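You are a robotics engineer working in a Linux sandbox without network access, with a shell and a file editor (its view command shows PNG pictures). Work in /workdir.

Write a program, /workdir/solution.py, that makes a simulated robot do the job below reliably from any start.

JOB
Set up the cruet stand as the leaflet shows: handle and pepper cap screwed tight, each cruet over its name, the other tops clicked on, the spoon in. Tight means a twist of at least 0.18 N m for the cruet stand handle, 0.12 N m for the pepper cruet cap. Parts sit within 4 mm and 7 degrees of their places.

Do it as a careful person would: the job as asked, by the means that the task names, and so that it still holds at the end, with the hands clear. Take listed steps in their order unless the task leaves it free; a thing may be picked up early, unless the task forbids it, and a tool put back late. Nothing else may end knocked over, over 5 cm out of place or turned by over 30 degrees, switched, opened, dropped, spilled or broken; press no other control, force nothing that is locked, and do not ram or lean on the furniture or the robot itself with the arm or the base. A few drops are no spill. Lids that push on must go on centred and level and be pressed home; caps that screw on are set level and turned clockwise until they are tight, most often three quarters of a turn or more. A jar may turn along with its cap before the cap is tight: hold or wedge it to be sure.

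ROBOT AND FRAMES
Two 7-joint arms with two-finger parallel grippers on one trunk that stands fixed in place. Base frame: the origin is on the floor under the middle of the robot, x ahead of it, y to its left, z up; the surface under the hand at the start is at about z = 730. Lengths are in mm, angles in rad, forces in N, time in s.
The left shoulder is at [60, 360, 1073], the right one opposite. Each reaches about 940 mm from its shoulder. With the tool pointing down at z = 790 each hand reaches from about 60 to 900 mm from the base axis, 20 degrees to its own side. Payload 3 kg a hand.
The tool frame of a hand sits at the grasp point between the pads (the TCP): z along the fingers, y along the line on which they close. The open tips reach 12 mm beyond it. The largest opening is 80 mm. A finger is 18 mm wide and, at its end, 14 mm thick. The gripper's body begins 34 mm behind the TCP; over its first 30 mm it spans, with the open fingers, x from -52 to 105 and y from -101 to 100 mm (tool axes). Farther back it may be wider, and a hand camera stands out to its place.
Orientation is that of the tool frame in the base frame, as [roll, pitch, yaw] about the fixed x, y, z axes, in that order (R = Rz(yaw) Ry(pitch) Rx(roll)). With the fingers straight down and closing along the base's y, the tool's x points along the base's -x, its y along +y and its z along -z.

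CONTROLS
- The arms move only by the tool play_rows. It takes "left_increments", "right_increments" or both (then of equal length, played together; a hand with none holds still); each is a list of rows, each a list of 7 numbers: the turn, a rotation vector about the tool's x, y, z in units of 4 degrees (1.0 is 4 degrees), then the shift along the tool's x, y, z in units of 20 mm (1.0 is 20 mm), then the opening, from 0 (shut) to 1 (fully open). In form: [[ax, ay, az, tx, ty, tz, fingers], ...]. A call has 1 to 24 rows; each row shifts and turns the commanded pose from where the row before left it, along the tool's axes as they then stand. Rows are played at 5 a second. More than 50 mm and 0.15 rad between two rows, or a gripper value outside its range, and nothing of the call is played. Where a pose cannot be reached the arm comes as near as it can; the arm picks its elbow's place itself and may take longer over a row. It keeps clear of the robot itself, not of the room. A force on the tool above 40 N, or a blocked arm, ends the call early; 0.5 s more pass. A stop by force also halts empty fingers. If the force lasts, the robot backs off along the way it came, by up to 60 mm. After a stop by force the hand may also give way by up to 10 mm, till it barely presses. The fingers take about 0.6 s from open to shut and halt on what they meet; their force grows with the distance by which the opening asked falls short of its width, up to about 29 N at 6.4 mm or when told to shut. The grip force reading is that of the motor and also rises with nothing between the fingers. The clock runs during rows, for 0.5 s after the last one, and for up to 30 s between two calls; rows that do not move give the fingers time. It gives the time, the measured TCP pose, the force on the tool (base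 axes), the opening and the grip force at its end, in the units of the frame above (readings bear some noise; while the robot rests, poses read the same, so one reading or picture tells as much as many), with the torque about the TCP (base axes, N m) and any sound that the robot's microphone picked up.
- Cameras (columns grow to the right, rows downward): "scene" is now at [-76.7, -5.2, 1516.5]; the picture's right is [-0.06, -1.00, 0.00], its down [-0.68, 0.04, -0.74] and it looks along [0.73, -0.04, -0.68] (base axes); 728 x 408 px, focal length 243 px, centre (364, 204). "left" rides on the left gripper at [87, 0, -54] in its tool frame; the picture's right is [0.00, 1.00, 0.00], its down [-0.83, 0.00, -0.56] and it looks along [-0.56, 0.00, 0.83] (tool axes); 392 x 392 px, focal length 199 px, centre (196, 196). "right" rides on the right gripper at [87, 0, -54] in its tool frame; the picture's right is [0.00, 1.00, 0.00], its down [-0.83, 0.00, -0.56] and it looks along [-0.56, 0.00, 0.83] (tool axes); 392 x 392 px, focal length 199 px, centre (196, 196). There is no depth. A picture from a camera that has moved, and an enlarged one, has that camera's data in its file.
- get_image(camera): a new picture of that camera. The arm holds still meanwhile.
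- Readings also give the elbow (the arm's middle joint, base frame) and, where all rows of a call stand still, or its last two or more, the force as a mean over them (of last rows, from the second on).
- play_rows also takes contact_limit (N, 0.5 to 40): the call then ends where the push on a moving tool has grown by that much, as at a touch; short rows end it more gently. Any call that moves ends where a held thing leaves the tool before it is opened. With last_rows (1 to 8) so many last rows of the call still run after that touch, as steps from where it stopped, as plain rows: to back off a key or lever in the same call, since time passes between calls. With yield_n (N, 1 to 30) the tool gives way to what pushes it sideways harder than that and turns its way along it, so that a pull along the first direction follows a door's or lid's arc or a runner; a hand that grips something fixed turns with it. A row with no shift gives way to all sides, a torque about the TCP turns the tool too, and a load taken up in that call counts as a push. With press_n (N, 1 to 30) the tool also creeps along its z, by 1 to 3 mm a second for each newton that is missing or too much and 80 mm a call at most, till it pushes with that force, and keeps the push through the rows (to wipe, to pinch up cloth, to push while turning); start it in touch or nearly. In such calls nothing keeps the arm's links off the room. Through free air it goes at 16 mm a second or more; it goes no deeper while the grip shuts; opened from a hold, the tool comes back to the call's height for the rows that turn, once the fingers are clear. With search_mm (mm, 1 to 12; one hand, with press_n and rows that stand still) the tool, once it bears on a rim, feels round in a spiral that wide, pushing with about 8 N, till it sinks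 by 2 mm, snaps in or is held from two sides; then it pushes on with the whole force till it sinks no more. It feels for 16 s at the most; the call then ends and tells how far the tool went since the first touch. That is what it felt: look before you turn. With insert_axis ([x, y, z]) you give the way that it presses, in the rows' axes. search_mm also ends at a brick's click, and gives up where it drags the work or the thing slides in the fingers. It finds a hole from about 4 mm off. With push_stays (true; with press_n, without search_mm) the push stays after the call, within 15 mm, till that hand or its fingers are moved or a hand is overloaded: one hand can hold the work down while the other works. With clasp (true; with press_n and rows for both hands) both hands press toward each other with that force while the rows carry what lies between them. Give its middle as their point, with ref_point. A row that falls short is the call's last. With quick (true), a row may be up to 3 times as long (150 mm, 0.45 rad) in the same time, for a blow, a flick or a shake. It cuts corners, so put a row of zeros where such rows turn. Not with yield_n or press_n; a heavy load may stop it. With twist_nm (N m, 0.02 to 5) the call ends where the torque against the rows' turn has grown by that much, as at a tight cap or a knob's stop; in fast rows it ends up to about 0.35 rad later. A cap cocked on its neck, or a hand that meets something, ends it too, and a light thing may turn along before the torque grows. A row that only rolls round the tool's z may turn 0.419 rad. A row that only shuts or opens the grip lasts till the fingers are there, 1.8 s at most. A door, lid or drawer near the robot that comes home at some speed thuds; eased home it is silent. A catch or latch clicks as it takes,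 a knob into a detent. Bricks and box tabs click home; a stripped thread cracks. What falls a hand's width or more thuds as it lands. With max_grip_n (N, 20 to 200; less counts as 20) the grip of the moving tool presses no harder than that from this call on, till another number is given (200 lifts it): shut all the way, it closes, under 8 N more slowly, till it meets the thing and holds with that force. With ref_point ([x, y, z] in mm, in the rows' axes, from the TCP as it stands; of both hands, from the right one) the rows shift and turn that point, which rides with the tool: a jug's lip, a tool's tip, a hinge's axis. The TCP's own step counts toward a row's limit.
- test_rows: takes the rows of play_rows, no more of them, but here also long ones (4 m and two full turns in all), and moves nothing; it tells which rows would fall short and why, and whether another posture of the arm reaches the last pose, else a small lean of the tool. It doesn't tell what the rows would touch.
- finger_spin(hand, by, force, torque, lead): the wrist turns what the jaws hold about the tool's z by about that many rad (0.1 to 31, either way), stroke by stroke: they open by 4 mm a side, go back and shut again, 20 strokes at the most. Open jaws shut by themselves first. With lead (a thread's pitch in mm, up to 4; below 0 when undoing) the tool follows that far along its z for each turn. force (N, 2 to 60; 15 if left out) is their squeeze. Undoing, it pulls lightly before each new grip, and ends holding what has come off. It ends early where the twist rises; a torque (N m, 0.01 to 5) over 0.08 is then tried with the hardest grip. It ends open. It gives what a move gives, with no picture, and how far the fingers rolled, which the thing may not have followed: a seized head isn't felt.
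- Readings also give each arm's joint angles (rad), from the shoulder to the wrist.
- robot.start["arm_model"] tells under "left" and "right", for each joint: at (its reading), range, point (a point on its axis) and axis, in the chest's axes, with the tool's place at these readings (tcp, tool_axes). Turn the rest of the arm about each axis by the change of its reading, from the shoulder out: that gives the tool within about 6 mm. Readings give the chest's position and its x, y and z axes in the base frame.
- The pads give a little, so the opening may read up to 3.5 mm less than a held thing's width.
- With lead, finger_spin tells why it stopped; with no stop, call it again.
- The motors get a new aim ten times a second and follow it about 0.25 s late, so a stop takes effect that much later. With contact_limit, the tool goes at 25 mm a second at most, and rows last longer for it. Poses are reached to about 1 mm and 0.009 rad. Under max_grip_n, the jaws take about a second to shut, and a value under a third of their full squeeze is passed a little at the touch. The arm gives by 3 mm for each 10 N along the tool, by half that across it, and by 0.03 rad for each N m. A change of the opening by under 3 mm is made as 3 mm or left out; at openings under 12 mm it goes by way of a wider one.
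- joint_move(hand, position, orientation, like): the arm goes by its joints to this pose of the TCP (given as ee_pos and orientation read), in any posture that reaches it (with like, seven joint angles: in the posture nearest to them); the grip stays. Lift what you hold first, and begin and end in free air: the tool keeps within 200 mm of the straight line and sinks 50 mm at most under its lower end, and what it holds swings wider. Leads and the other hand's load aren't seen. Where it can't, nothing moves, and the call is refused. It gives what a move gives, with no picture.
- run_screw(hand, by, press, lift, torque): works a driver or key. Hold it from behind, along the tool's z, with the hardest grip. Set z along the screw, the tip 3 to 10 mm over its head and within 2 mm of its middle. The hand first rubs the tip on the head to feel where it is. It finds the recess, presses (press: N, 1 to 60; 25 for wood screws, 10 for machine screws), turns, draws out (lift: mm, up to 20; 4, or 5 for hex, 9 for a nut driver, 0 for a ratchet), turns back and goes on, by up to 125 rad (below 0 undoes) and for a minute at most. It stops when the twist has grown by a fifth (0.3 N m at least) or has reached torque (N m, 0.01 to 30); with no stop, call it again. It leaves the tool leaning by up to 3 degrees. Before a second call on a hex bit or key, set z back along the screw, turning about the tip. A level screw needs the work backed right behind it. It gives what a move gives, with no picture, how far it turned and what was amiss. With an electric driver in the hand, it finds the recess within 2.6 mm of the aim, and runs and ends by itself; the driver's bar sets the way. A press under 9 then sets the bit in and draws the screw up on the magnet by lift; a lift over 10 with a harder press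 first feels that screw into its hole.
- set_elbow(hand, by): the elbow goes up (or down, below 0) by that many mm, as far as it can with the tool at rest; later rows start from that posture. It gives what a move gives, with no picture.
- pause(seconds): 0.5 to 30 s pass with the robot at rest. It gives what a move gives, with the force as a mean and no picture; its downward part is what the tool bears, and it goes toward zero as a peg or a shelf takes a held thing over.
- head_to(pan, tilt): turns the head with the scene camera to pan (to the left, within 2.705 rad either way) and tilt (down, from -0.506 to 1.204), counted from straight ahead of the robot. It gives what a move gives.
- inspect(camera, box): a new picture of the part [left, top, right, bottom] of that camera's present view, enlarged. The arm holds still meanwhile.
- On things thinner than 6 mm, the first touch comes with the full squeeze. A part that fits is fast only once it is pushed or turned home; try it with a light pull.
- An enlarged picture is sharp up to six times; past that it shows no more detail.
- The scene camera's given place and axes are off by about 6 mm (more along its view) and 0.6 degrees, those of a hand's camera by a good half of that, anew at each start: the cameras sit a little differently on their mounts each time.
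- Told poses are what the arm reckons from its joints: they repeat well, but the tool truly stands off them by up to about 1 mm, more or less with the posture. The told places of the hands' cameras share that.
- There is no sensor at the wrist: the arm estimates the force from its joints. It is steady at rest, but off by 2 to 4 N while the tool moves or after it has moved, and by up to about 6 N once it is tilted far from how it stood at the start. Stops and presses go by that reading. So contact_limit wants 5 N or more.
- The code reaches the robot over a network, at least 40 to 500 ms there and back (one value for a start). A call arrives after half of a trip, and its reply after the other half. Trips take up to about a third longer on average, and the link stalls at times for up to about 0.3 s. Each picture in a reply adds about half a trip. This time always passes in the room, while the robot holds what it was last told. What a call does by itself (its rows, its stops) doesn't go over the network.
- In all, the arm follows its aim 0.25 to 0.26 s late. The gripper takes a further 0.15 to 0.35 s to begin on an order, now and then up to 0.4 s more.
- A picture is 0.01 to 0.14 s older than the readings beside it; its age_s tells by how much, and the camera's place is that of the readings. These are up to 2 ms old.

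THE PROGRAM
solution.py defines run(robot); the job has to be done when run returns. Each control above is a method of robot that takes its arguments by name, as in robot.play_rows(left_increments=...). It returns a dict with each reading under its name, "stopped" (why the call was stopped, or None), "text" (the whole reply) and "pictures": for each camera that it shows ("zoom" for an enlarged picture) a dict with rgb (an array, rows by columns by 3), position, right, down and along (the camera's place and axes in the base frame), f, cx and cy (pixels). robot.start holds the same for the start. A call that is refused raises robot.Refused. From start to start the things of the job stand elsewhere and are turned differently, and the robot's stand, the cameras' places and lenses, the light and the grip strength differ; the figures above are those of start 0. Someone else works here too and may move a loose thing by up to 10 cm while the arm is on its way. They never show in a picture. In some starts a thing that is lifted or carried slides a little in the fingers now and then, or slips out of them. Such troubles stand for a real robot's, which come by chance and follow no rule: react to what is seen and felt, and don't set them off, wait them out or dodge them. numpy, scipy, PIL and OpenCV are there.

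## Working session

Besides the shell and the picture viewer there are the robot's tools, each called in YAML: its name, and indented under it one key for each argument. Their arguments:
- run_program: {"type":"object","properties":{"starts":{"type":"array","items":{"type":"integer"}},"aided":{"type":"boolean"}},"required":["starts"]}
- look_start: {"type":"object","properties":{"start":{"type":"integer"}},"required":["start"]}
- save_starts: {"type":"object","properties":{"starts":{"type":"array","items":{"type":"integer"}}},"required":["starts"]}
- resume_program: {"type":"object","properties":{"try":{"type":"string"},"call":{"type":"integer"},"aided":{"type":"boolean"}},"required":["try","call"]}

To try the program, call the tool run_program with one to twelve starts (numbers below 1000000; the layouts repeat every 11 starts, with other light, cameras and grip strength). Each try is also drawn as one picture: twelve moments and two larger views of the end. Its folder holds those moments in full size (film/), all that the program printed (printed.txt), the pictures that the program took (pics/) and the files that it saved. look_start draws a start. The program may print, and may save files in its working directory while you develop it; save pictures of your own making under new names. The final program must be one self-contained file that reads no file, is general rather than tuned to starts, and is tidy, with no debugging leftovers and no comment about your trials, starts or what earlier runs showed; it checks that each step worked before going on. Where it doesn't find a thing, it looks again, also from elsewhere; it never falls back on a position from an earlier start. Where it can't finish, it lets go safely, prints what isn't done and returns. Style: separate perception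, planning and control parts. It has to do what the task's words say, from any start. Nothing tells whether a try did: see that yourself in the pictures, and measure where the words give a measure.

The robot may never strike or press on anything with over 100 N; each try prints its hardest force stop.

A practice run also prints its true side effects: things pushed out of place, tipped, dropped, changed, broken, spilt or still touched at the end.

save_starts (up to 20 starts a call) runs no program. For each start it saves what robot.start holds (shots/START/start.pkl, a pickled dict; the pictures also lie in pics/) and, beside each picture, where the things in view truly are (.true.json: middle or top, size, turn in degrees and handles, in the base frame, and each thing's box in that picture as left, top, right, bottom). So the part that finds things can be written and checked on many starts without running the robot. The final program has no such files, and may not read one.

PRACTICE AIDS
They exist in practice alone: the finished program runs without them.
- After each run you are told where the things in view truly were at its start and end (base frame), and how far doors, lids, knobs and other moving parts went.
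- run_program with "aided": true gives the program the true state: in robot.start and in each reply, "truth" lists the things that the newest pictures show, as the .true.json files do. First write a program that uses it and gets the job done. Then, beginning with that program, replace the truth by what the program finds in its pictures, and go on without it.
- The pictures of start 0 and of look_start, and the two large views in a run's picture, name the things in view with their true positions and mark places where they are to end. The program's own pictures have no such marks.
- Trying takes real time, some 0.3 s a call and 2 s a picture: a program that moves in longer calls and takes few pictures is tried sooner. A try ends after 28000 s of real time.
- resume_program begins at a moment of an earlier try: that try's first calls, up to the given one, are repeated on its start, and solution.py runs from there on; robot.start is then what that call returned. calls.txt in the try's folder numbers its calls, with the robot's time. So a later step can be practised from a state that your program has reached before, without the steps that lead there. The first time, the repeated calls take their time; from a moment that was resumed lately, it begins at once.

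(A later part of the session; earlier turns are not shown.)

```bash
cd /workdir && for s in 149 151; do echo == $s; cat runs/049_start$s/printed.txt | head; grep -n MISHAP runs/049_start$s/log.txt; done; grep -B28 MISHAP runs/049_start149/log.txt | cut -c1-210 | tail -60
```

```text
== 149
While trying to mount the vinegar stopper: the vinegar stopper is no longer where it was.
While trying to mount the spoon: the right hand lost what it held.
742:!!!!! MISHAP the vinegar stopper is no longer where it was
905:!!!!! MISHAP the right hand lost what it held
== 151
While trying to mount the spoon: the right hand lost what it held.
1016:!!!!! MISHAP the right hand lost what it held
let_go [1103s]
    783 play_ l 3  [775.2  77.3 857.2] az-105 l50 r180 F [ 0.7 -0.3  0.6] Mz 0.26 w 32.6 q [1.1 0.7 1.2 1.2]  
    784 play_ l 6  [785.  115.3 889.3] az-104 l50 r180 F [-0.1  1.2 -1.5] Mz 0.23 w 32.6 q [1.1 0.6 1.2 1.2]  
check_seat oil stopper [1104s]
    look 786 pic 141
    787 play_ l 4  [785.2 114.3 974.5] az-105 l50 r180 F [ 0.2  1.  -1.5] Mz 0.23 w 32.6 q [1.1 0.6 1.3 1.3]  
    look 789 pic 142
   track base True 2 views s0.40/0.42 seen 3040/1574 err [-0.7  0.4 -0.3] t0/0 y1/-90@0
   track_host True err [-0.1  0.5 -0.3] t0/0 y1/-134@0
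   is_seated oil stopper True s0.65 seen 233 off [-0.   0.4  0.2] 0.5 err [-0.   0.6 -0.8] t0/0 y1/83@0
===== mount the vinegar stopper () call 789 [1110s]
study vinegar stopper [1110s]
    790 play_ l 12  [ 569.1  113.6 1100.3] az-105 l50 r180 F [ 2.2  0.9 -1.3] Mz 0.13 w 32.6 q [2.  0.9 1.3 1.1]  
    791 joint l 0  [ 569.6   84.7 1099.7] az0 l32 r180 F [1.7 2.1 0.2] Mz -0.02 w 32.6 q [ 2.3 -0.5  0.5 -2.2]  
    794 play_ l 8  [626.1  84.9 978.7] az-0 l32 r180 F [ 1.8  0.4 -0.2] Mz -0.17 w 32.6 q [ 2.2 -0.9  0.4 -1.9]  
    look 796 pic 143
    798 play_ l 9  [626.3 241.9 978.1] az-0 l32 r180 F [ 0.9 -1.4  0.2] Mz 0.07 w 32.6 q [ 2.4 -0.7  0.1 -2.3]  
    look 800 pic 144
   find vinegar stopper True s0.75 err [0.4 0.6 0.5] t91/91 y-158/29@0
reach_for vinegar stopper left [713.8 166.7 762.3] az-68 l11 r0 -> [709.6   4.6 853.4] az46 l80 r180 [1122s]
    801 play_ l 3  [626.3 241.7 978.1] az-0 l32 r180 F [ 1.  -1.4  0.3] Mz 0.07 w 32.6 q [ 2.4 -0.7  0.1 -2.3]  
    803 play_ l 19  [710.9 176.2 896.7] az-68 l11 r0 F [-1.  -0.6 -0.3] Mz -0.06 w 32.6 q [ 1.8  0.1  0.7 -1. ]  
    804 play_ l 1  [709.7 175.  896.8] az-68 l11 r0 F [0.6 0.7 0.1] Mz -0.06 w 32.6 q [ 1.8  0.1  0.7 -1. ]  
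    look 806 pic 145
   refit vinegar stopper True s0.78 err [0.3 1.1 0.5] t91/91 y-158/29@0
    807 play_ l 4  [710.7 175.7 811.2] az-68 l11 r0 F [0.9 0.1 0.3] Mz 0.03 w 32.6 q [ 1.8  0.1  0.5 -1. ]  
    look 809 pic 146
   refit vinegar stopper False s0.07 err [-94.7 -38.9   0.5] t91/91 y-158/-102@0
!!!!! MISHAP the vinegar stopper is no longer where it was
--
    939 play_ l 4  [675.6  76.7 952.1] az-14 l50 r180 F [ 2.3 -0.4 -0.5] Mz -0.1 w 48.2 q [ 1.9 -2.1  0.1 -1. ]  
    look 941 pic 172
   track base True 2 views s0.39/0.41 seen 2866/1418 err [-0.7  0.2 -0.4] t0/0 y1/-90@0
   track_host True err [-1.3  1.3 -0.4] t0/0 y1/-2@0
   is_seated mustard lid True s0.78 seen 448 off [ 0.8 -0.7 -0.9] 1.4 err [-1.3  1.3  0.6] t0/0 y1/-59@0
===== mount the spoon () call 941 [1323s]
study spoon [1323s]
    942 play_ l 10  [ 570.5   77.2 1099.3] az-14 l50 r180 F [ 1.5 -0.7 -0.8] Mz -0.29 w 48.2 q [ 2.3 -1.3  0.1 -1.7]  
    943 joint l 0  [ 499.8  449.9 1150.3] az0 l20 r180 F [ 2.4 -0.4 -0.4] Mz -0.06 w 48.2 q [ 2.5 -0.2  0.8 -3.2]  
    946 play_ r 15  [ 644.1 -220.4  977.1] az-0 l32 r180 F [-0.2  1.1 -0.4] Mz -0.2 w 43.5 q [ 2.3 -0.6  0.1 -2.4]  
    look 948 pic 173
    950 play_ r 9  [643.9 -62.8 977.3] az-0 l32 r180 F [ 0.3  0.7 -2.4] Mz -0.2 w 43.5 q [ 2.1 -0.7  0.3 -2.1]  
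    look 952 pic 174
   find spoon True s0.70 err [-0.2  0.8  0.3] t95/95 y58/63@0
reach_for spoon right [ 754.8 -155.1  757.8] az-32 l5 r180 -> [707.4  70.5 846.1] az-14 l100 r180 [1335s]
    953 play_ r 3  [644.  -63.1 977.4] az-0 l32 r180 F [ 0.3  0.6 -2.5] Mz -0.19 w 23.5 q [ 2.1 -0.7  0.3 -2.1]  
    955 play_ r 9  [ 751.1 -152.9  892.9] az-29 l5 r180 F [-0.2 -0.1 -0.2] Mz -0.11 w 23.5 q [ 1.5 -0.1  0.9 -2.2]  
    956 play_ r 1  [ 752.3 -152.   893.2] az-29 l5 r180 F [-0.5  0.3 -0.2] Mz 0.01 w 23.5 q [ 1.5 -0.1  0.9 -2.2]  
    look 958 pic 175
   refit spoon True s0.68 err [-0.2  0.7  0.3] t95/95 y58/63@0
    959 play_ r 4  [ 750.7 -153.   807.1] az-34 l5 r180 F [0.  0.6 0.1] Mz -0.1 w 23.5 q [ 1.5 -0.1  0.7 -2.2]  
    look 961 pic 176
   refit spoon True s0.66 err [-0.2  0.6  0.3] t95/95 y58/63@0
    962 play_ r 9 {'contact_limit': 8} [ 754.3 -155.1  765. ] az-34 l5 r180 F [-0.4  0.4 -0.4] Mz -0.1 w 23.5 q [ 1.5 -0.1  0.7 -2.2]  
    963 play_ r 2 {'contact_limit': 8} [ 755.3 -155.4  758.5] az-28 l5 r180 F [ 0.   1.5 -1.1] Mz -0.06 w 23.5 q [ 1.4 -0.1  0.7 -2.2]  
    964 play_ r 3  [ 755.3 -155.6  758.1] az-28 l5 r180 F [ 0.   0.8 -1.3] Mz -0.07 w 12.3 q [ 1.4 -0.1  0.7 -2.2]  
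    966 play_ r 4  [ 754.3 -155.7  787.8] az-33 l5 r180 F [-0.4  0.  -0.8] Mz 0.05 w 0.0 q [ 1.5 -0.1  0.7 -2.2] row 4 (right hand): the held thing left the tool 
    967 play_ r 3  [ 754.3 -155.6  788. ] az-33 l5 r180 F [-0.4 -0.1 -0.6] Mz 0.05 w 23.0 q [ 1.5 -0.1  0.7 -2.2]  
!!!!! MISHAP the right hand lost what it held
```

```bash
cd /workdir && sed -n 905,990p runs/049_start149/log.txt | cut -c1-190; echo ======; grep -B22 MISHAP runs/049_start151/log.txt | cut -c1-190
```

```text
!!!!! MISHAP the right hand lost what it held
recover [1345s]
    969 play_ r 22 {'contact_limit': 10} [ 751.6 -152.9  898.4] az-33 l5 r180 F [-0.4 -0.8 -2.2] Mz -0.05 w 23.0 q [ 1.5 -0.1  0.9 -2.2]  
find_stand [1347s]
    971 play_ r 10  [ 653.6  -38.4 1007.1] az-0 l32 r180 F [-1.2  0.5 -1.6] Mz -0.15 w 23.0 q [ 2.  -0.6  0.4 -2.1]  
    look 973 pic 177
    975 play_ r 9  [ 654.9  118.8 1008.1] az0 l32 r180 F [-0.3  0.2 -1.3] Mz -0.19 w 23.0 q [ 1.6 -0.6  0.7 -2. ]  
    look 977 pic 178
   find_stand True err [-0.1 -0.2 -0.1] t0/0 y1/-90@0
   notice_strays ['base', 'frame', 'handle', 'oil cruet', 'vinegar cruet', 'pepper cruet', 'mustard cruet', 'oil stopper', 'vinegar stopper', 'mustard lid']
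===== mount the spoon () call 977 [1411s]
    978 play_ r 9  [ 570.3   30.  1099.8] az0 l32 r180 F [-0.1 -0.5 -1.8] Mz -0.21 w 23.0 q [ 2.  -0.6  0.7 -2. ]  
    979 joint r 0  [ 499.8 -450.2 1149.7] az-0 l20 r180 F [-1.7  0.9 -0.5] Mz -0.2 w 23.0 q [ 2.5 -0.2  0.9 -3.2]  
    981 play_ l 3  [ 500.1  450.1 1150.2] az0 l20 r180 F [ 1.5 -0.8  2.7] Mz -0.09 w 48.2 q [ 2.5 -0.2  0.8 -3.2]  
    982 joint l 0  [ 565.2  125.2 1100.3] az-0 l75 r180 F [ 1.8 -0.3  1.8] Mz 0.02 w 48.2 q [ 2.5 -2.2  0.6 -0.7]  
    985 play_ l 12  [564.1 126.9 871.2] az0 l75 r180 F [-0.1 -1.1  2.7] Mz 0.14 w 48.2 q [ 2.5 -2.5  1.  -0.2]  
    look 987 pic 179
    989 play_ l 7  [565.2  10.7 871.7] az0 l75 r180 F [ 1.3 -0.6  1.2] Mz -0.1 w 48.2 q [ 2.2 -2.2  1.1 -0.4]  
    look 991 pic 180
   track base True 2 views s0.46/0.44 seen 3810/1906 err [-1.1  0.6  0.4] t0/0 y1/-90@0
   track_host True err [-1.2  1.1  1.4] t0/0 y1/-59@0
   is_seated spoon False s0.18 seen 156 off [-0.2  0.3 -1. ] 1.3 err [-9.2 -1.4  0.3] t95/95 y58/-134@0
study spoon [1432s]
    992 play_ l 12  [ 565.8   12.7 1100.5] az0 l75 r180 F [-0.5 -1.   1.8] Mz -0.02 w 48.2 q [ 2.3 -2.   0.8 -0.8]  
    993 joint l 0  [ 499.8  449.8 1150. ] az-0 l20 r180 F [3.5 0.4 0.2] Mz 0.01 w 48.2 q [ 2.5 -0.2  0.9 -3.2]  
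    996 play_ r 15  [ 643.3 -221.   977.5] az0 l32 r180 F [-0.1 -0.1 -1.3] Mz -0.16 w 23.0 q [ 2.3 -0.6  0.1 -2.4]  
    look 998 pic 181
    1000 play_ r 9  [643.7 -64.1 977.3] az0 l32 r180 F [-1.2  0.5 -1.5] Mz -0.12 w 23.0 q [ 2.1 -0.7  0.3 -2.1]  
    look 1002 pic 182
   find spoon True s0.68 err [0.5 0.8 0.3] t95/95 y56/-134@0
reach_for spoon right [ 763.9 -154.2  757.8] az-34 l5 r180 -> [707.5  70.2 847. ] az-14 l100 r180 [1451s]
    1004 play_ r 9  [ 760.7 -150.8  892.5] az-33 l5 r180 F [-1.6  1.  -0.6] Mz -0.11 w 23.0 q [ 1.5 -0.1  0.9 -2.2]  
    1005 play_ r 1  [ 760.6 -151.8  893.2] az-33 l5 r180 F [-1.3  1.  -0.7] Mz -0.07 w 23.0 q [ 1.5 -0.1  0.9 -2.2]  
    look 1007 pic 183
   refit spoon True s0.64 err [0.5 0.6 0.3] t95/95 y56/-134@0
    1008 play_ r 4  [ 760.2 -151.6  808.2] az-34 l5 r180 F [-1.1  0.6 -0.6] Mz -0.08 w 23.0 q [ 1.4 -0.1  0.8 -2.2]  
    look 1010 pic 184
   refit spoon True s0.61 err [0.5 0.4 0.3] t95/95 y56/-134@0
    1011 play_ r 10 {'contact_limit': 8} [ 763.4 -154.4  765.3] az-35 l5 r180 F [-0.4  0.  -0.5] Mz -0.06 w 23.0 q [ 1.4 -0.1  0.7 -2.2]  
    1012 play_ r 2 {'contact_limit': 8} [ 764.4 -153.2  758.4] az-35 l5 r180 F [0.  0.3 0.6] Mz -0.11 w 23.0 q [ 1.4 -0.1  0.7 -2.2]  
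    1013 play_ r 3  [ 763.8 -153.6  757.9] az-32 l5 r180 F [0.6 0.1 1.3] Mz -0.03 w 12.5 q [ 1.4 -0.1  0.7 -2.2]  
    1015 play_ r 4  [ 764.2 -154.   787.5] az-34 l5 r180 F [-0.4  2.  -3.7] Mz -0.08 w 12.5 q [ 1.4 -0.1  0.7 -2.2]  
    look 1017 pic 185
   refit_held spoon s0.48 seen 85 err [ 0.2 -0.2  0.7] t95/95 y56/-135@0 in tool [-58.9   0.2  -2.6] lean 100.3
insert spoon right [ 763.9 -154.2  757.8] az-34 l5 r180 -> [707.5  70.2 847. ] az-14 l100 r180 [1463s]
    1019 play_ r 21  [685.1  89.8 941.1] az-14 l100 r180 F [-1.5 -0.1 -4.1] Mz -0.11 w 12.5 q [ 1.6 -1.4  0.9 -0.5]  
    look 1021 pic 186
   refit_held spoon s0.43 seen 65 err [ 0.  -0.7  0.5] t1/1 y76/-38@0 in tool [-59.    0.1  -2.2] lean 100.1
   track base True 1 views s0.49/0.49 seen 297/298 err [-0.8  0.1 -0.1] t0/0 y1/-90@0
   track_host True err [-1.7  0.6  0.9] t0/0 y1/-59@0
    1022 play_ r 4  [686.3  90.9 904.9] az-14 l100 r180 F [-0.9  0.2 -2.4] Mz -0.17 w 12.5 q [ 1.5 -1.4  0.9 -0.5]  
    look 1024 pic 187
   refit_held spoon s0.43 seen 62 err [ 0.1 -0.1  0.7] t0/1 y76/-39@0 in tool [-59.    0.1  -2.2] lean 100.1
   track base True 2 views s0.47/0.50 seen 889/579 err [-1.2 -0.1  0.9] t0/0 y2/-90@0
   track_host True err [-2.   0.4  1.9] t0/0 y2/-59@0
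    1025 play_ r 4  [707.3  69.  896.3] az-14 l100 r180 F [-1.5  1.2 -3.6] Mz -0.19 w 12.5 q [ 1.5 -1.4  0.9 -0.5]  
    look 1027 pic 188
   refit_held spoon s0.40 seen 65 err [-0.   0.1  0.8] t0/1 y76/-39@0 in tool [-59.   -0.1  -2.4] lean 100.2
   track base True 3 views s0.47/0.46 seen 1304/415 err [-1.1 -0.2  0.7] t0/0 y2/-90@0
   track_host True err [-2.   0.2  1.7] t0/0 y2/-59@0
    1028 play_ r 1  [707.3  69.2 896.2] az-15 l100 r180 F [-1.1 -0.6 -3.5] Mz -0.1 w 12.5 q [ 1.5 -1.4  0.9 -0.5]  
    1029 play_ r 24 {'contact_limit': 6} [708.2  69.3 850.2] az-14 l100 r180 F [-0.8 -0.5 -3.2] Mz -0.12 w 12.5 q [ 1.4 -1.4  0.9 -0.5]  
    1030 play_ r 11 {'contact_limit': 6} [708.2  69.7 846.9] az-14 l100 r180 F [ 0.  -0.8 -1.7] Mz -0.18 w 12.5 q [ 1.4 -1.4  0.9 -0.5] row 5 (right hand): touch 
   sink spoon True short -0.8
let_go [1491s]
    1031 play_ r 3  [708.2  69.7 846.9] az-14 l100 r180 F [ 0.3 -0.5 -2. ] Mz -0.17 w 23.4 q [ 1.4 -1.4  0.9 -0.5]  
    1032 play_ r 6  [661.3  81.6 838.2] az-14 l100 r180 F [-1.4 -1.5 -4.6] Mz -0.13 w 23.4 q [ 1.5 -1.4  1.  -0.4]  
check_seat spoon [1492s]
    look 1034 pic 189
    1035 play_ r 4  [661.   81.5 922.8] az-14 l100 r180 F [-2.4 -1.  -3.8] Mz -0.09 w 23.4 q [ 1.6 -1.4  0.9 -0.5]  
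    look 1037 pic 190
   track base True 2 views s0.49/0.52 seen 1865/636 err [-0.9 -0.5  0.6] t0/0 y1/-90@0
   track_host True err [-1.3  0.2  1.6] t0/0 y1/-59@0
   is_seated spoon True s0.55 seen 167 off [ 0.1  0.4 -0. ] 0.5 err [-0.3 -0.8  1.1] t0/0 y1/-39@0
===== check the stand () call 1037 [1498s]
find_stand [1498s]
    1039 play_ r 12  [ 653.9  118.8 1008.8] az-0 l32 r180 F [-1.   0.5 -2. ] Mz -0.19 w 23.4 q [ 1.6 -0.5  0.6 -2.1]  
    look 1041 pic 191
    1043 play_ r 9  [ 654.7  -39.6 1008.6] az-0 l32 r180 F [ 1.3  1.6 -2.3] Mz -0.25 w 23.4 q [ 2.  -0.5  0.4 -2.2]  
    look 1045 pic 192
   find_stand True err [-0.1 -0.1 -0.1] t0/0 y1/-90@0
   notice_strays ['base', 'frame', 'handle', 'oil cruet', 'vinegar cruet', 'pepper cruet', 'mustard cruet', 'oil stopper', 'vinegar stopper', 'mustard lid', 'spoon']
    1046 play_ r 7  [ 570.9  -39.6 1099.8] az-0 l32 r180 F [ 0.  -0.6 -2.6] Mz -0.33 w 23.4 q [ 2.2 -0.6  0.6 -2.1]  
    1047 joint r 0  [ 499.5 -450.2 1150.3] az-0 l20 r180 F [-0.6  1.8 -0.7] Mz -0.14 w 23.4 q [ 2.5 -0.2  0.9 -3.2]  
END [1558s]
======
    1085 play_ r 7  [ 544.6 -118.4  978.9] az-0 l32 r180 F [ 0.2 -0.5  1. ] Mz -0.21 w 14.2 q [ 2.5 -1.   0.3 -1.8]  
    look 1087 pic 175
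    1089 play_ r 9  [544.2  40.3 978.5] az-0 l32 r180 F [-0.5 -1.1  0.8] Mz -0.14 w 14.2 q [ 2.1 -1.2  0.8 -1.5]  
    look 1091 pic 176
   find spoon True s0.73 err [-0.3 -0.8  2.2] t95/95 y0/5@0
reach_for spoon right [632.8 -63.1 760.3] az90 l5 r0 -> [706.6  70.7 846.2] az-0 l90 r180 [1529s]
    1092 play_ r 3  [544.3  40.1 978.5] az-0 l32 r180 F [-0.2 -1.3  0.8] Mz -0.14 w 23.4 q [ 2.1 -1.2  0.8 -1.5]  
    1094 play_ r 16  [634.1 -67.7 894.1] az91 l5 r0 F [0.3 1.2 0.2] Mz -0.14 w 23.4 q [ 1.8 -0.6  0.9 -0.7]  
    1095 play_ r 1  [632.2 -67.3 895.7] az91 l5 r0 F [ 1.5  1.5 -0.1] Mz -0.18 w 23.4 q [ 1.9 -0.6  0.9 -0.7]  
    look 1097 pic 177
   refit spoon True s0.70 err [-0.1 -1.3  2.2] t95/95 y-0/5@0
    1098 play_ r 4  [632.6 -67.3 809.3] az91 l5 r0 F [1.4 0.4 1.4] Mz -0.01 w 23.4 q [ 1.8 -0.8  0.8 -0.7]  
    look 1100 pic 178
   refit spoon True s0.68 err [-0.  -1.6  2.2] t95/95 y-0/5@0
    1101 play_ r 9 {'contact_limit': 8} [633.2 -64.8 768.3] az91 l5 r0 F [0.9 0.2 1.1] Mz 0.06 w 23.4 q [ 1.8 -0.8  0.7 -0.7]  
    1102 play_ r 3 {'contact_limit': 8} [633.1 -63.1 760.6] az90 l5 r0 F [ 1.3 -0.4  1.3] Mz -0.03 w 23.4 q [ 1.8 -0.8  0.7 -0.6]  
    1103 play_ r 3  [633.1 -63.1 760.6] az90 l5 r0 F [ 1.2 -0.3  1.3] Mz -0.03 w 12.2 q [ 1.8 -0.8  0.7 -0.6]  
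    1105 play_ r 4  [632.8 -64.2 790.4] az91 l5 r0 F [ 0.9  0.8 -0.3] Mz -0.28 w 12.2 q [ 1.8 -0.8  0.7 -0.7]  
    look 1107 pic 179
   refit_held spoon s0.37 seen 95 err [ 0.2 -1.4  1.5] t95/95 y0/5@0 in tool [-55.   -0.6   9.6] lean 90.0
insert spoon right [632.8 -63.1 760.3] az90 l5 r0 -> [706.6  70.7 846.2] az-0 l90 r180 [1541s]
    1109 play_ r 23  [632.4 -64.5 864.3] az91 l5 r0 F [0.7 0.3 0.4] Mz -0.21 w 0.0 q [ 1.8 -0.7  0.8 -0.7] row 4 (right hand): the held thing left the tool 
!!!!! MISHAP the right hand lost what it held
```

```bash
cd /workdir && for d in runs/04[4-9]_* runs/03[5-9]_* runs/04[0-3]_*; do n=$(grep -c "lost what\|wide instead" $d/printed.txt 2>/dev/null); [ "$n" != "0" ] && [ -n "$n" ] && { echo "== $d"; grep "lost what\|wide instead" $d/printed.txt | cut -c1-140; }; done; ls runs | wc -l
```

```text
== runs/044_start138
While trying to mount the frame: the left grip is 18 mm wide instead of 11.
== runs/046_start142
While trying to mount the spoon: the right hand lost what it held.
== runs/046_start145
While trying to mount the oil cruet: the left hand lost what it held.
While trying to mount the mustard cruet: the right hand lost what it held.
While trying to mount the spoon: the left hand lost what it held.
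== runs/047_start149
While trying to mount the frame: the right hand lost what it held.
While trying to mount the spoon: the right hand lost what it held.
== runs/047_start151
While trying to mount the oil stopper: the left hand lost what it held.
While trying to mount the oil stopper: the left hand lost what it held.
== runs/049_start149
While trying to mount the spoon: the right hand lost what it held.
== runs/049_start151
While trying to mount the spoon: the right hand lost what it held.
== runs/035_start114
While trying to mount the frame: the right grip is 0 mm wide instead of 21.
== runs/036_start116
While trying to set the cap on: the left grip is 0 mm wide instead of 27.
== runs/036_start119
While trying to mount the pepper cruet: the right grip is 0 mm wide instead of 34.
== runs/037_start124
While trying to mount the vinegar cruet: the left hand lost what it held.
== runs/037_start127
While trying to tighten the cap: the right hand lost what it held.
== runs/039_start134
While trying to mount the frame: the right hand lost what it held.
== runs/040_start133
While trying to mount the handle: the right hand lost what it held.
== runs/040_start136
While trying to mount the handle: the left hand lost what it held.
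== runs/041_start133
While trying to make room: the right hand lost what it held.
While trying to mount the vinegar cruet: the left hand lost what it held.
103
```

```bash
cd /workdir && cat src/d_planning.py
```

```text
# =============================================================================
# Planning
# =============================================================================

HANDS = {"left": 1, "right": -1}
AMPLE, TIGHT = 12.0, 2.5    # gaps between the robot and other things: plenty, and the least
PLAY = 5.0                  # gap between an open finger and the thing that it takes or leaves
RUN_UP = 50.0               # the open hand comes and goes this far along its fingers
DROPS = (3.0, 10.0)         # how far above the board a thing may be let go: as a rule, and at most
CAP_GRIP, CAP_STROKE = 75.0, 110.0      # the fingers' height on the pepper cruet, and their turn
BOW_GRIP = 109.0                        # their height on the handle
STROKE_ENDS = {"left": -205.0, "right": -50.0}  # how far clockwise a hand turns from above
STAND_RANGE = 90.0      # how far the stand may be slid from the board's middle
ARM_RADII = np.array([50, 55, 62, 62, 58, 58, 62])


class Kinematics:
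    """The postures of one arm, in closed form for a row of angles of its last joint."""

    UPPER, FORE, BEND, OFFSET, HAND = 316.0, 384.0, 82.5, 88.0, 207.0

    def __init__(self, start, hand):
        model = self.model = start["arm_model"][hand]
        self.chest = shift(start["chest position"])
        self.shoulder = carry(self.chest, model["point"][0])
        self.limits = np.array(model["range"])
        self.signs = np.where((np.arange(7) % 2 == 0) & (hand == "left"), -1, 1)

    def tool_at(self, joints):
        model, pose = self.model, self.chest
        for axis, change, point in zip(model["axis"], joints - model["at"], model["point"]):
            pose = pose @ turn(axis, np.degrees(change), point)
        return pose @ pose_of(np.transpose(model["tool_axes"]), model["tcp"])

    def room(self, joints):
        return np.minimum(joints - self.limits[:, 0], self.limits[:, 1] - joints).min(-1)

    def postures(self, tools, count):
        """Joint angles, room to the joints' limits, wrist, elbow and wrist axis of each."""
        def inner(a, b):
            return dot(a, b)[..., None]

        def swing(a, b, axis):
            return np.arctan2(inner(np.cross(a, b), axis), inner(a, b))

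        x, y, z, tcp = (tools[:, None, :3, i] for i in range(4))
        q7 = np.linspace(*self.limits[6], count + 2)[None, 1:-1, None] * self.signs[6]
        side = np.sin(q7) * y - np.cos(q7) * x
        wrist = tcp - self.HAND * z - self.OFFSET * side - self.shoulder
        upper, fore = np.hypot(self.UPPER, self.BEND), np.hypot(self.FORE, self.BEND)
        stretch = (inner(wrist, wrist) - upper ** 2 - fore ** 2) / (2 * upper * fore)
        q4 = (np.arccos(np.clip(stretch, -1, 1)) + np.arctan2(self.BEND, self.UPPER)
              + np.arctan2(self.BEND, self.FORE))
        along = self.FORE + self.UPPER * np.cos(q4) + self.BEND * np.sin(q4)
        across = self.BEND * np.cos(q4) - self.UPPER * np.sin(q4) - self.BEND
        cosine = along / np.hypot(inner(wrist, z), inner(wrist, side))
        wrist_axis, found = np.cross(side, z), []
        for flip in (1, -1):
            q6 = np.arctan2(inner(wrist, side), inner(wrist, z))
            q6 = (q6 + flip * np.arccos(np.clip(cosine, -1, 1)) + 1.5) % (2 * np.pi) - 1.5
            forearm = np.cos(q6) * z + np.sin(q6) * side
            normal = (wrist - along * forearm) / across
            elbow_axis = np.cross(forearm, normal)
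            arm = np.cos(q4) * forearm - np.sin(q4) * normal
            q1, q2 = np.arctan2(arm[..., 1:2], arm[..., :1]), np.arccos(np.clip(arm[..., 2:], -1, 1))
            elbow = self.UPPER * arm + self.BEND * np.cross(elbow_axis, arm)
            for q1, q2 in ((q1, q2), (q1 - np.pi * np.sign(q1), -q2)):
                q3 = swing(np.concatenate([-np.sin(q1), np.cos(q1), 0 * q1], -1), elbow_axis, arm)
                q5 = swing(elbow_axis, wrist_axis, forearm)
                joints = np.concatenate([q1, q2, q3, q4, q5, q6, q7 + 0 * q1], -1) * self.signs
                room = np.minimum(self.room(joints), q4[..., 0] - 0.55)
                found.append((joints, np.where(np.maximum(stretch, cosine)[..., 0] < 1, room, -1),
                              wrist + self.shoulder, elbow + self.shoulder, wrist_axis))
        return [np.concatenate(field, 1) for field in zip(*found)]

    def best(self, tools, near=None, count=36):
        """The easiest posture for each tool pose: its joints, its room and balls round the arm."""
        tools = np.reshape(tools, (-1, 4, 4))
        joints, room, wrist, elbow, axis = self.postures(tools, count)
        strain = (np.abs(joints) @ [0.2, 0, 0.2, 0, 0.08, 0, 0] - 3 * np.minimum(room, 0.4)
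                  - elbow[..., 2] / 500 + 20 * (room < 0.05))
        if near is not None:
            strain += 0.3 * np.abs(joints - near).sum(-1)
        pick = np.arange(len(tools)), strain.argmin(1)
        wrist, elbow, axis = wrist[pick], elbow[pick], axis[pick]
        balls = np.stack([*(tools[:, :3, 3] - back * tools[:, :3, 2] for back in (195, 245)),
                          wrist + 30 * axis, wrist - 30 * axis,
                          *(wrist + (elbow - wrist) * part for part in (0.2, 0.4, 0.7))], 1)
        return joints[pick], room[pick], balls

    def keeps_posture(self, joints, way):
        """Whether the joints can go smoothly along a chain of poses, and have room at its end."""
        for choices, room in zip(*self.postures(subdivide(way, 40, 8), 72)[:2]):
            steps = np.where(room > 0.05, np.abs(choices - joints).max(-1), np.inf)
            if steps.min() > 0.6:
                return False
            joints = choices[(steps - 0.5 * np.minimum(room, 0.4)).argmin()]
        return self.room(joints) > min(0.25, self.best(way[-1])[1][0] - 0.05)

    def turnings(self, joints, start, end):
        """Attitudes to pass between two poses: none, those that suit the joints, the long way round."""
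        yield []
        yield [self.tool_at(q) for q in np.linspace(joints, self.best(end, joints)[0][0], 7)[1:-1]]
        spin = np.degrees(step_between(start, end)[1])
        if np.linalg.norm(spin) > 90:
            yield start @ turn(unit(spin), (np.linalg.norm(spin) - 360) * np.array([0.25, 0.5, 0.75]))


def gripper_points():
    """Points on the shut gripper, the side to which each opens, and the extra room it needs."""
    palm, finger = (np.concatenate([carry(s.place, s.surface(spacing)) for s in shape.solids])
                    for shape, spacing in ((PALM, 15), (FINGER, 6)))
    palm, finger = palm[PALM.distance(palm) > -1], finger[FINGER.distance(finger) > -1]
    side = np.repeat([0, 1, -1], [len(palm), len(finger), len(finger)])
    return np.vstack([palm, finger, finger * (1, -1, 1)]), side, 4.0 * (side == 0)


HAND_POINTS, HAND_SIDES, HAND_SLACK = gripper_points()


def least_gaps(points, slack, bodies):
    """For each row of points, the least gap to the bodies; the flat ground may come nearer."""
    flat = np.float32(points).reshape(-1, 3)
    slack, columns = np.broadcast_to(slack, points.shape[:-1]).ravel(), flat.T.copy()
    gaps, reach = np.full(len(flat), AMPLE), slack.max() + AMPLE
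    low, high = columns.min(1), columns.max(1)
    for shape, pose in bodies:
        corners = carry(pose, shape.corners)
        start, end = corners.min(0) - reach, corners.max(0) + reach
        if (start < high).all() and (end > low).all():
            near = np.flatnonzero((columns[2] < end[2]) & (columns[1] > start[1]) & (
                columns[1] < end[1]) & (columns[0] > start[0]) & (columns[0] < end[0]))
            found = shape.distance(carry(inverse(pose), flat[near])) - slack[near]
            gaps[near] = np.minimum(gaps[near], found + 1.5 * (shape in (BOARD, TABLE)))
    return gaps.reshape(points.shape[:-1]).min(-1)


def hand_gaps(tools, openings, bodies):
    """The least gap between the gripper and the bodies, for each tool pose."""
    halves, gaps = np.broadcast_to(openings, len(tools)) / 2, np.empty(len(tools))
    for i in range(0, len(tools), 200):
        batch = slice(i, i + 200)
        points = HAND_POINTS + np.multiply.outer(np.outer(halves[batch], HAND_SIDES), Y)
        gaps[batch] = least_gaps(carry(tools[batch], points), HAND_SLACK, bodies)
    return gaps


Grasps = namedtuple("Grasps", "tool width cost")        # the tool's pose in the part's frame
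Station = namedtuple("Station", "pose lift")            # a part at rest, and its way up from there
Access = namedtuple("Access", "cost tool joints")       # for each grasp and side, at a station
Move = namedtuple("Move", "name hand width source target station", defaults=(None, None))
STRAIGHT_UP = np.outer([20, 50, 90], UP)


def grasps_of(part):
    """The ways to hold a part between the pads with nothing else of the gripper touching it."""
    found = []
    for low, high, radius in part.bands:
        line = np.outer(np.arange(low, high, 0.25), UP)
        spots = [(0, 3), (0, 7)] + [(0, 9), (4, 8), (-4, 8)] * (high - low < 25)
        spots += [(0, 10), (6.5, 10), (-6.5, 10), (7, 5), (-7, 5)] * (high - low < 12)
        heights = np.linspace(low, high, 2 * max(1, round((high - low) / 16)) + 1)[1::2]
        for height, lean, roll, (across, along) in product(heights, range(0, 170, 10), (0, 180), spots):
            tool = shift(0, 0, height) @ pointing(0, lean, roll) @ shift(-across, 0, -along)
            on_pad = carry(inverse(tool), line)
            touch = 0.25 * ((np.abs(on_pad[:, 0]) < 8.5) & (np.abs(on_pad[:, 2] - 3) < 8.5)).sum()
            if touch >= 4.5:
                found.append((tool, 2 * radius, 5 / touch + 0.04 * np.hypot(across, along - 3)
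                              + (0.5 + 1.2 * (40 < lean < 140)) * (roll == 0)
                              + abs(height - part.shape.centre[2] - 10) / 150))
    for roll, across, along in product((0, 180), (-4, 0, 4), (3, 7)) if part.length else ():
        found.append((shift(0, 0, part.length / 2) @ turn(X, 90) @ turn(Y, 90) @ turn(UP, roll)
                      @ shift(across, 0, -along), part.length, 1.5 + 0.04 * abs(across)))
    grasps = Grasps(*map(np.array, zip(*found)))
    itself = [Body(part.shape, turn(UP, -part.spins[0]))]
    fitting = hand_gaps(grasps.tool, grasps.width + 2, itself) > 0.3
    for back in (0, 8, 16, 30):
        fitting &= hand_gaps(drawn_back(grasps.tool, back), grasps.width + 2 * PLAY, itself) > 2
    return selected(grasps, fitting)


def presses_of(part):
    """The ways to push on a part's top with the shut fingers: by their ends, edge or side."""
    leans, top = np.array([0, 20, 35, 50, 70, 90]), shift(0, 0, part.shape.points[:, 2].max())
    tools = [top @ pointing(0, lean, 180) @ shift(9 * (lean > 0), 0, -4 if lean == 90 else -12)
             for lean in leans]
    return Grasps(np.array(tools), np.full(len(leans), 2.0), 3.0 * (leans % 90 > 0))


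def seat_station(part, host, post):
    """A part's seat on its host; the way up leads away from the stand's post, under the handle."""
    pose = host @ part.seat
    away = (pose[:3, 3] - post) * (1, 1, 0)
    aside = 30 * unit(away) * (np.linalg.norm(away) > 10)
    return Station(pose, np.array([part.depth / 2 * UP, (part.depth + 6) * UP, *(
        aside + (part.depth + rise) * UP for rise in (16, 50, 90, 130))]))


def carried_along(part, tool, old, new):
    """The tool pose for the same grasp once a part is known to be at a new pose."""
    spin, period = heading((inverse(new) @ old)[:3, 0]), part.spins[1] - part.spins[0]
    if period >= 90:
        spin = period * round(spin / period)
    return new @ turn(UP, spin) @ inverse(old) @ tool


def from_above(cruet):
    """The right hand's pose on the pepper cap at the start of a stroke."""
    return placed(pointing(70, 0), cruet[:3, 3] + CAP_GRIP * UP)


def side_grip(cruet):
    """The left hand's pose on the body of the lifted pepper cruet."""
    return drawn_back(placed(pointing(-75, 105), carry(cruet, 18 * UP)), 3)


def looking_at(camera, point, attitude, distance, aim=(0, -0.18)):
    """The tool pose that shows a point at a distance, at a place in the picture (focal lengths)."""
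    mount = attitude @ camera.mount
    return placed(attitude, point - distance * mount[:3, :3] @ unit([*aim, 1]) - mount[:3, 3])


def calibration_poses(camera, side, point):
    views = [(-20, 30, 180, 260), (-85, 40, 180, 270), (15, 55, 180, 270),
             (0, 35, 180, 340, (0.6, -0.3)), (0, 35, 180, 340, (-0.6, -0.3)), (-30, 5, 180, 260),
             (-70, 10, 0, 300), (0, 0, 0, 300)]
    return [looking_at(camera, point, pointing(side * azimuth, lean, roll), *rest)
            for azimuth, lean, roll, *rest in views]


def overview_poses(camera, point, aslant):
    """Pairs of tool poses that show a point from above, or if possible aslant; the closest first."""
    slanting, steep = [(75, 240), (65, 270)], [(32, 330), (42, 360), (50, 420), (20, 360)]
    for lean, distance in slanting * aslant + steep:
        for middle in (0, 0.25, -0.25):
            yield [looking_at(camera, point, pointing(0, lean, 180), distance, (middle + aside, -0.18))
                   for aside in (-0.25, 0.25)]


class Planner:
    """Chooses hands, grasps, put-down spots, viewpoints and the ways between them."""

    def __init__(self, start):
        self.arms = {hand: Kinematics(start, hand) for hand in HANDS}
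        self.known_grasps, self.shunned = {}, []

    def grasps(self, part):
        key = part.shape, part.spins
        if key not in self.known_grasps:
            self.known_grasps[key] = grasps_of(part)
        return self.known_grasps[key]

    def strain(self, hand, tools, bodies):
        """An arm's cost and joints at tool poses; no cost is higher than out of reach or blocked."""
        joints, room, balls = self.arms[hand].best(tools, count=12)
        gaps = least_gaps(balls, ARM_RADII, bodies)
        cost = 4 * np.maximum(0.4 - room, 0) + 0.05 * (AMPLE - gaps)
        for other, tool in self.shunned:
            alike = np.linalg.norm((tools - tool)[:, :3] * (1, 1, 1, 0.02), axis=(1, 2)) < 0.6
            cost += 3 * alike * (other == hand)
        return np.where((room > 0.1) & (gaps > TIGHT), cost, np.inf), joints

    def access(self, part, grasps, station, bodies, wanted=True):
        """How well each hand can take a part from a station, or leave it there, with each grasp."""
        tools = station.pose @ turn(UP, part.spins) @ grasps.tool[:, None]
        count, tools = tools.shape[:2], tools.reshape(-1, 4, 4)
        widths = np.repeat(grasps.width, count[1])
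        gaps = np.where(np.repeat(wanted & (grasps.width > 0), count[1]) & (tools[:, 2, 2] < 0.3)
                        & (np.abs(tools[:, 2, 1]) < 0.75), AMPLE, 0)
        itself = [Body(part.shape, station.pose)]
        stages = [(back, 0 * UP, []) for back in (0, 15, 32)]
        stages += [(RUN_UP, rise * UP, itself) for rise in (0, 40, 85)]
        stages += [(0, offset, []) for offset in station.lift]
        for back, offset, more in stages:
            live = np.flatnonzero(gaps > TIGHT)
< truncated lines 277-287 >
...* tools[live, 2, 2]
                              + strain + above / 2)
            found[hand] = Access(*(a.reshape(count + a.shape[1:]) for a in (cost, tools, joints)))
        return found

    @staticmethod
    def link(name, grasps, source, target, station):
        """The cheapest move with one hand and one grasp between two stations, if there is any."""
        least, move = np.inf, None
        for hand in source:
            a, b = source[hand], target[hand]
            costs = (grasps.cost[:, None, None] + a.cost[:, :, None] + b.cost[:, None]
                     + 0.2 * np.linalg.norm(a.joints[:, :, None] - b.joints[:, None], axis=-1))
            i, j, k = np.unravel_index(costs.argmin(), costs.shape)
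            if costs[i, j, k] < least:
                least = costs[i, j, k]
                move = Move(name, hand, grasps.width[i], a.tool[i, j], b.tool[i, k], station)
        return move

    @staticmethod
    def spots(part, board, bodies, liking):
        """Stations on free parts of the board; `liking` scores places."""
        shape, things = part.shape, [body for body in bodies if body.shape not in (BOARD, TABLE)]
        places = carry(board, [(x, y, BOARD_THICKNESS) for x in range(-110, 111, 10)
                               for y in range(-320, 321, 10)])
        room = np.min([thing.shape.distance(carry(inverse(thing.pose), places + 8 * UP))
                       for thing in things], 0) - np.hypot(*shape.points.T[:2]).max()
        for drop, tilt in product(DROPS, part.tilts):
            if drop > DROPS[0] and not tilt % 180:
                continue
            score = np.where(room > AMPLE, np.minimum(room, 60) + liking(places), -np.inf)
            for _ in range(6):
                place = places[score.argmax()]
                if not np.isfinite(score.max()):
                    break
                score[np.linalg.norm(places - place, axis=1) < 50] = -np.inf
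                for azimuth in range(0, 360, 45 if tilt % 180 else 360):
                    pose = shift(place) @ turn(UP, azimuth) @ turn(X, tilt) @ shift(-shape.centre)
                    pose = lowered(shape, pose, place[2] + drop)
                    on_board = np.abs(carry(inverse(board) @ pose, shape.corners)) < BOARD.solids[0].half
                    if gap(Body(shape, pose), things) > AMPLE and (on_board[:, :2].all() or not tilt):
                        yield Station(pose, STRAIGHT_UP)

    def departure(self, name, scene, bodies):
        """The grasps for a part, and the hands' access to it where it is now."""
        part, pose, held = scene.parts[name], scene.poses[name], scene.held
        grasps = self.grasps(part)
        if held:
            tool = turn(UP, -part.spins[0]) @ inverse(held.grip)
            grasps = joined([grasps, Grasps(tool[None], [held.width], [0])])
            cost = np.append(np.full(len(grasps.cost) - 1, np.inf), 0)[:, None]
            tools = np.tile(pose @ inverse(held.grip), (len(cost), 1, 1, 1))
            joints = self.arms[held.hand].best(tools[0])[0]
            return grasps, {held.hand: Access(cost, tools, joints[None])}
        others = [body for body in bodies if body.shape not in (BOARD, TABLE, HOLDERS, LEAFLET)]
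        rest = gap(Body(part.shape, pose), others)
        free = all(gap(Body(part.shape, raised(pose, rise)), others) > min(rest, 0) - 1.5
                   for rise in (5, 12, 25))
        return grasps, self.access(part, grasps, Station(pose, STRAIGHT_UP), bodies, free)

    def transfer(self, name, scene, stations, ignored=(), at_once=True):
        """The next move that takes a part to one of the stations, at once or by way of a spot."""
        part, bodies = scene.parts[name], scene.obstacles(name, *ignored)
        grasps, source = self.departure(name, scene, bodies)
        usable = np.any([np.isfinite(access.cost).any(1) for access in source.values()], 0)
        if not usable.any():
            return None
        for station in stations * at_once:
            move = self.link(name, grasps, source, self.access(part, grasps, station, bodies, usable),
                             station)
            if move:
                return move
        target = self.access(part, grasps, stations[0], bodies)
        if not any(np.isfinite(access.cost).any() for access in target.values()):
            return None
        board = scene.poses["board"]
        for spot in self.spots(part, board, bodies,
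                               lambda places: -np.abs(places[:, 1]) / 8 - places[:, 0] / 12):
            move = self.link(name, grasps, source, self.access(part, grasps, spot, bodies, usable), spot)
            rest = Station(lowered(part.shape, spot.pose, board[2, 3] + BOARD_THICKNESS), spot.lift)
            if move and self.link(name, grasps, self.access(part, grasps, rest, bodies), target, None):
                return move
        return None

    def open_spots(self, name, scene, *places):
        """Stations for a part that are easy to reach and away from some places."""
        def liking(spots):
            distances = np.linalg.norm(spots[:, None] - np.array(places), axis=-1).min(1)
            return np.minimum(distances, 190) - np.abs(spots[:, 1]) / 10 - spots[:, 0] / 4

        return list(self.spots(scene.parts[name], scene.poses["board"], scene.obstacles(name), liking))

    def clearing(self, name, scene, *places):
        """A move that takes a part to a spot away from some places."""
        spots = self.open_spots(name, scene, *places)
        return self.transfer(name, scene, spots) if spots else None

    def next_move(self, name, scene, stations):
        """A move toward the stations, or else one that clears the way for it."""
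        move = self.transfer(name, scene, stations)
        if move:
            return move
        places = scene.centre(name), stations[0].pose[:3, 3]
        distances = {other: np.linalg.norm(scene.centre(other) - places, axis=1).min()
                     for other in scene.loose() if other != name}
        near = [other for other in sorted(distances, key=distances.get) if distances[other] < 170]
        for count in range(1, len(near) + 1):
            if self.transfer(name, scene, stations, near[:count]):
                return next(filter(None, (self.clearing(other, scene, *places)
                                          for other in near[count - 1::-1])), None)
        return None

    def pressing(self, name, scene, station):
        """The move that pushes a seated top home with the shut fingers."""
        presses = presses_of(scene.parts[name])
        access = self.access(scene.parts[name], presses, station, scene.obstacles(name))
        return self.link(name, presses, access, access, station)

    def hemmed_in(self, scene):
        """The loose parts that will be hard to get at once the stand is built up to their turn."""
        future = scene.imagined()
        for name in [name for name in ORDER if name in future.loose()]:
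            bodies = future.obstacles(name)
            if name != "handle" and "handle" in future.poses:
                bodies.append(Body(PARTS["handle"].shape, future.poses["handle"] @ turn(UP, -35)))
            grasps, source = self.departure(name, future, bodies)
            if sum((grasps.cost[:, None] + access.cost < 5).sum() for access in source.values()) < 3:
                yield name
            if scene.parts[name].host in future.poses:
                future.poses[name] = future.seat(name)

    def turner(self, point):
        """The room in the joints of the arm that works on a point from above best, and its hand."""
        tool = placed(pointing(0, 0), point)
        return max((arm.best(tool)[1][0], hand) for hand, arm in self.arms.items())

    @staticmethod
    def free_part(scene, slide):
        """As much of a slide of the stand as keeps it on the board and clear of other things."""
        (shape, base), things = scene.standing("base")
        least = min(gap(Body(shape, base), things), TIGHT) - 0.5

        def free(part):
            pose = shift(part * slide) @ base
            return (abs(carry(inverse(scene.poses["board"]), pose[:3, 3])[0]) < STAND_RANGE + 1
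                    and gap(Body(shape, pose), things) > least)

        return slide * max(takewhile(free, np.arange(1, 7) / 6), default=0)

    def slide_nearer(self, scene):
        """The shortest free slide of the stand that lets a hand turn its handle."""
        bow = carry(scene.seat("handle"), BOW_GRIP * UP)
        slides = (self.free_part(scene, length * direction) for length, direction
                  in product(range(0, 101, 20), turn(UP, (180, 135, 225))[:, :3, 0]))
        return next((slide for slide in slides if self.turner(bow + slide)[0] > 0.15), 0 * X)

    def sliding(self, scene, slide):
        """The move that slides the stand by its post, its frame or its bow, whichever is on top."""
        name = scene.on_stand[:3][-1]
        part = BY_THE_BOW if name == "handle" else scene.parts[name]
        grasps = self.grasps(part)
        stages = [self.access(part, grasps, Station(stage.poses[name], STRAIGHT_UP),
                              stage.obstacles(name))
                  for stage in map(scene.imagined, np.outer((0, 0.5, 1), slide))]
        access = {hand: stages[0][hand]._replace(cost=sum(stage[hand].cost for stage in stages))
                  for hand in HANDS}
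        move = self.link(name, grasps, access, access, None)
        return move and move._replace(target=shift(slide) @ move.source)

    def making_way(self, name, scene):
        """The move that slides the stand to where it leaves most grasps of a loose part free."""
        def ease(slide):
            future = scene.imagined(slide)
            sources = [self.departure(name, future, future.obstacles(*ignored))[1]
                       for ignored in ([name], future.loose())]
            return sum(np.isfinite(source[hand].cost).sum() for source in sources for hand in source)

        slides = [self.free_part(scene, STAND_RANGE * direction)
                  for direction in turn(UP, range(0, 360, 45))[:, :3, 0]]
        gains = np.array([ease(slide) for slide in slides]) - ease(0 * X)
        return next(filter(None, (self.sliding(scene, slides[i])
                                  for i in np.argsort(-gains) if gains[i] > 0)), None)

    def open_above(self, pose, scene):
        """Whether the pepper cruet, at a pose, stands where the right hand can turn a cap on it."""
        tools = from_above(pose) @ turn(UP, np.linspace(0, CAP_STROKE, 6))
        return pose[2, 2] > 0.99 and self.workable(
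            "right", [*tools, raised(tools[0], 135), raised(tools[-1], 135)], 44,
            scene.obstacles("pepper cruet", "pepper cap")).all()

    def capping_spots(self, scene):
        """Stations for the pepper cruet that are open above, best to the right of the stand."""
        best = scene.centre("base") + (-90, -160, 0)
        spots = self.spots(scene.parts["pepper cruet"], scene.poses["board"],
                           scene.obstacles("pepper cruet"),
                           lambda places: -np.linalg.norm(places - best, axis=1) / 3)
        return [spot for spot in spots if self.open_above(spot.pose, scene)]

    def meeting(self, grip, bodies):
        """Where the right hand holds the cruet up, and where the left hand then takes its body."""
        for place in ((600, -60, 1010), (540, -60, 1010), (540, -60, 1070), (600, -60, 1090)):
            upper = placed(pointing(60, 0), place)
            approach = [drawn_back(side_grip(upper @ grip), back) for back in (0, 70, 150)]
            if self.workable("left", approach, 70, bodies).all():
                return upper
        return None

    def escape(self, hand, tool, opening, bodies, load, post):
        """The freest way up and away from where a hand is."""
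        aside, back = shift(30 * unit((tool[:3, 3] - post) * (1, 1, 0))), drawn_back(tool, RUN_UP)
        ways = [[back, raised(back, 60)]] * (not load) + [[raised(tool, 90)]]
        ways += [[raised(tool, rise), *(aside @ raised(tool, rise + more) for more in (10, 50))]
                 for rise in (5, 20, 46)]
        return max(ways, key=lambda way: np.minimum(6, self.gaps_along(
            hand, subdivide([tool, *way], 6, 8), opening, bodies, load)).min().round())

    def gaps_along(self, hand, tools, opening, bodies, load=None):
        """The least gap that arm, gripper and load leave to the bodies at each of the tool poses."""
        balls = self.arms[hand].best(tools, count=12)[2]
        gaps = np.minimum(hand_gaps(tools, opening, bodies), least_gaps(balls, ARM_RADII, bodies))
        if load:
            gaps = np.minimum(gaps, least_gaps(
                carry(tools @ load.pose, load.shape.points[::5]), 0, bodies))
        return gaps

    def crossings(self, hand, start, end, opening, bodies, load, attitudes):
        """Ways up, across and down between two tool poses that keep clear, the lowest first."""
        low = min(start[2, 3], end[2, 3])
        for height in np.arange(low, max(low, TABLE_HEIGHT + 370) + 60, 30):
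            a, b = (raised(pose, max(height - pose[2, 3], 0)) for pose in (start, end))
            way = [a, *map(placed, attitudes, np.linspace(a, b, len(attitudes) + 2)[1:-1, :3, 3]), b]
            if self.gaps_along(hand, subdivide([a, *way], 20, 8), opening, bodies, load).min() > 9:
                yield way + [end]

    def staging(self, hand, tool, scene):
        """A pose high up and easy to reach, where an arm may change its posture.

        That is near the robot, but with a load if possible over the board, beside the stand.
        """
        (x, y, z), side = tool[:3, 3], HANDS[hand]
        places = [(min(x, 570), side * max(side * y, least)) for least in (-30, 60, 150, 240)]
        if scene.load(hand):
            places[:0] = scene.poses["board"][:2, 3] + [(-back, side * 200) for back in (50, 90, 130)]
        poses = placed(tool, [(*place, max(z, TABLE_HEIGHT + 370)) for place in places])
        return poses[np.minimum(self.arms[hand].best(poses)[1], 0.25).argmax()]

    def stops(self, hand, start, end, scene):
        """High and free tool poses, with their joints, on the way from one posture to another."""
        front = scene.poses["board"][0, 3] - 130 if scene.load(hand) else -np.inf
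        for joints in np.linspace(start, end, 8)[1:-1]:
            tool = self.arms[hand].tool_at(joints)
            tool = placed(tool, np.maximum(tool[:3, 3], (front, -np.inf, TABLE_HEIGHT + 330)))
            if self.gaps_along(hand, tool[None], 80, scene.obstacles(), scene.load(hand))[0] > 9:
                yield tool, joints

    def workable(self, hand, tools, opening, bodies):
        """Which of the tool poses an arm reaches with plenty of room."""
        tools = np.array(tools)
        return np.isfinite(self.strain(hand, tools, bodies)[0]) & (hand_gaps(tools, opening, bodies) > 9)
```

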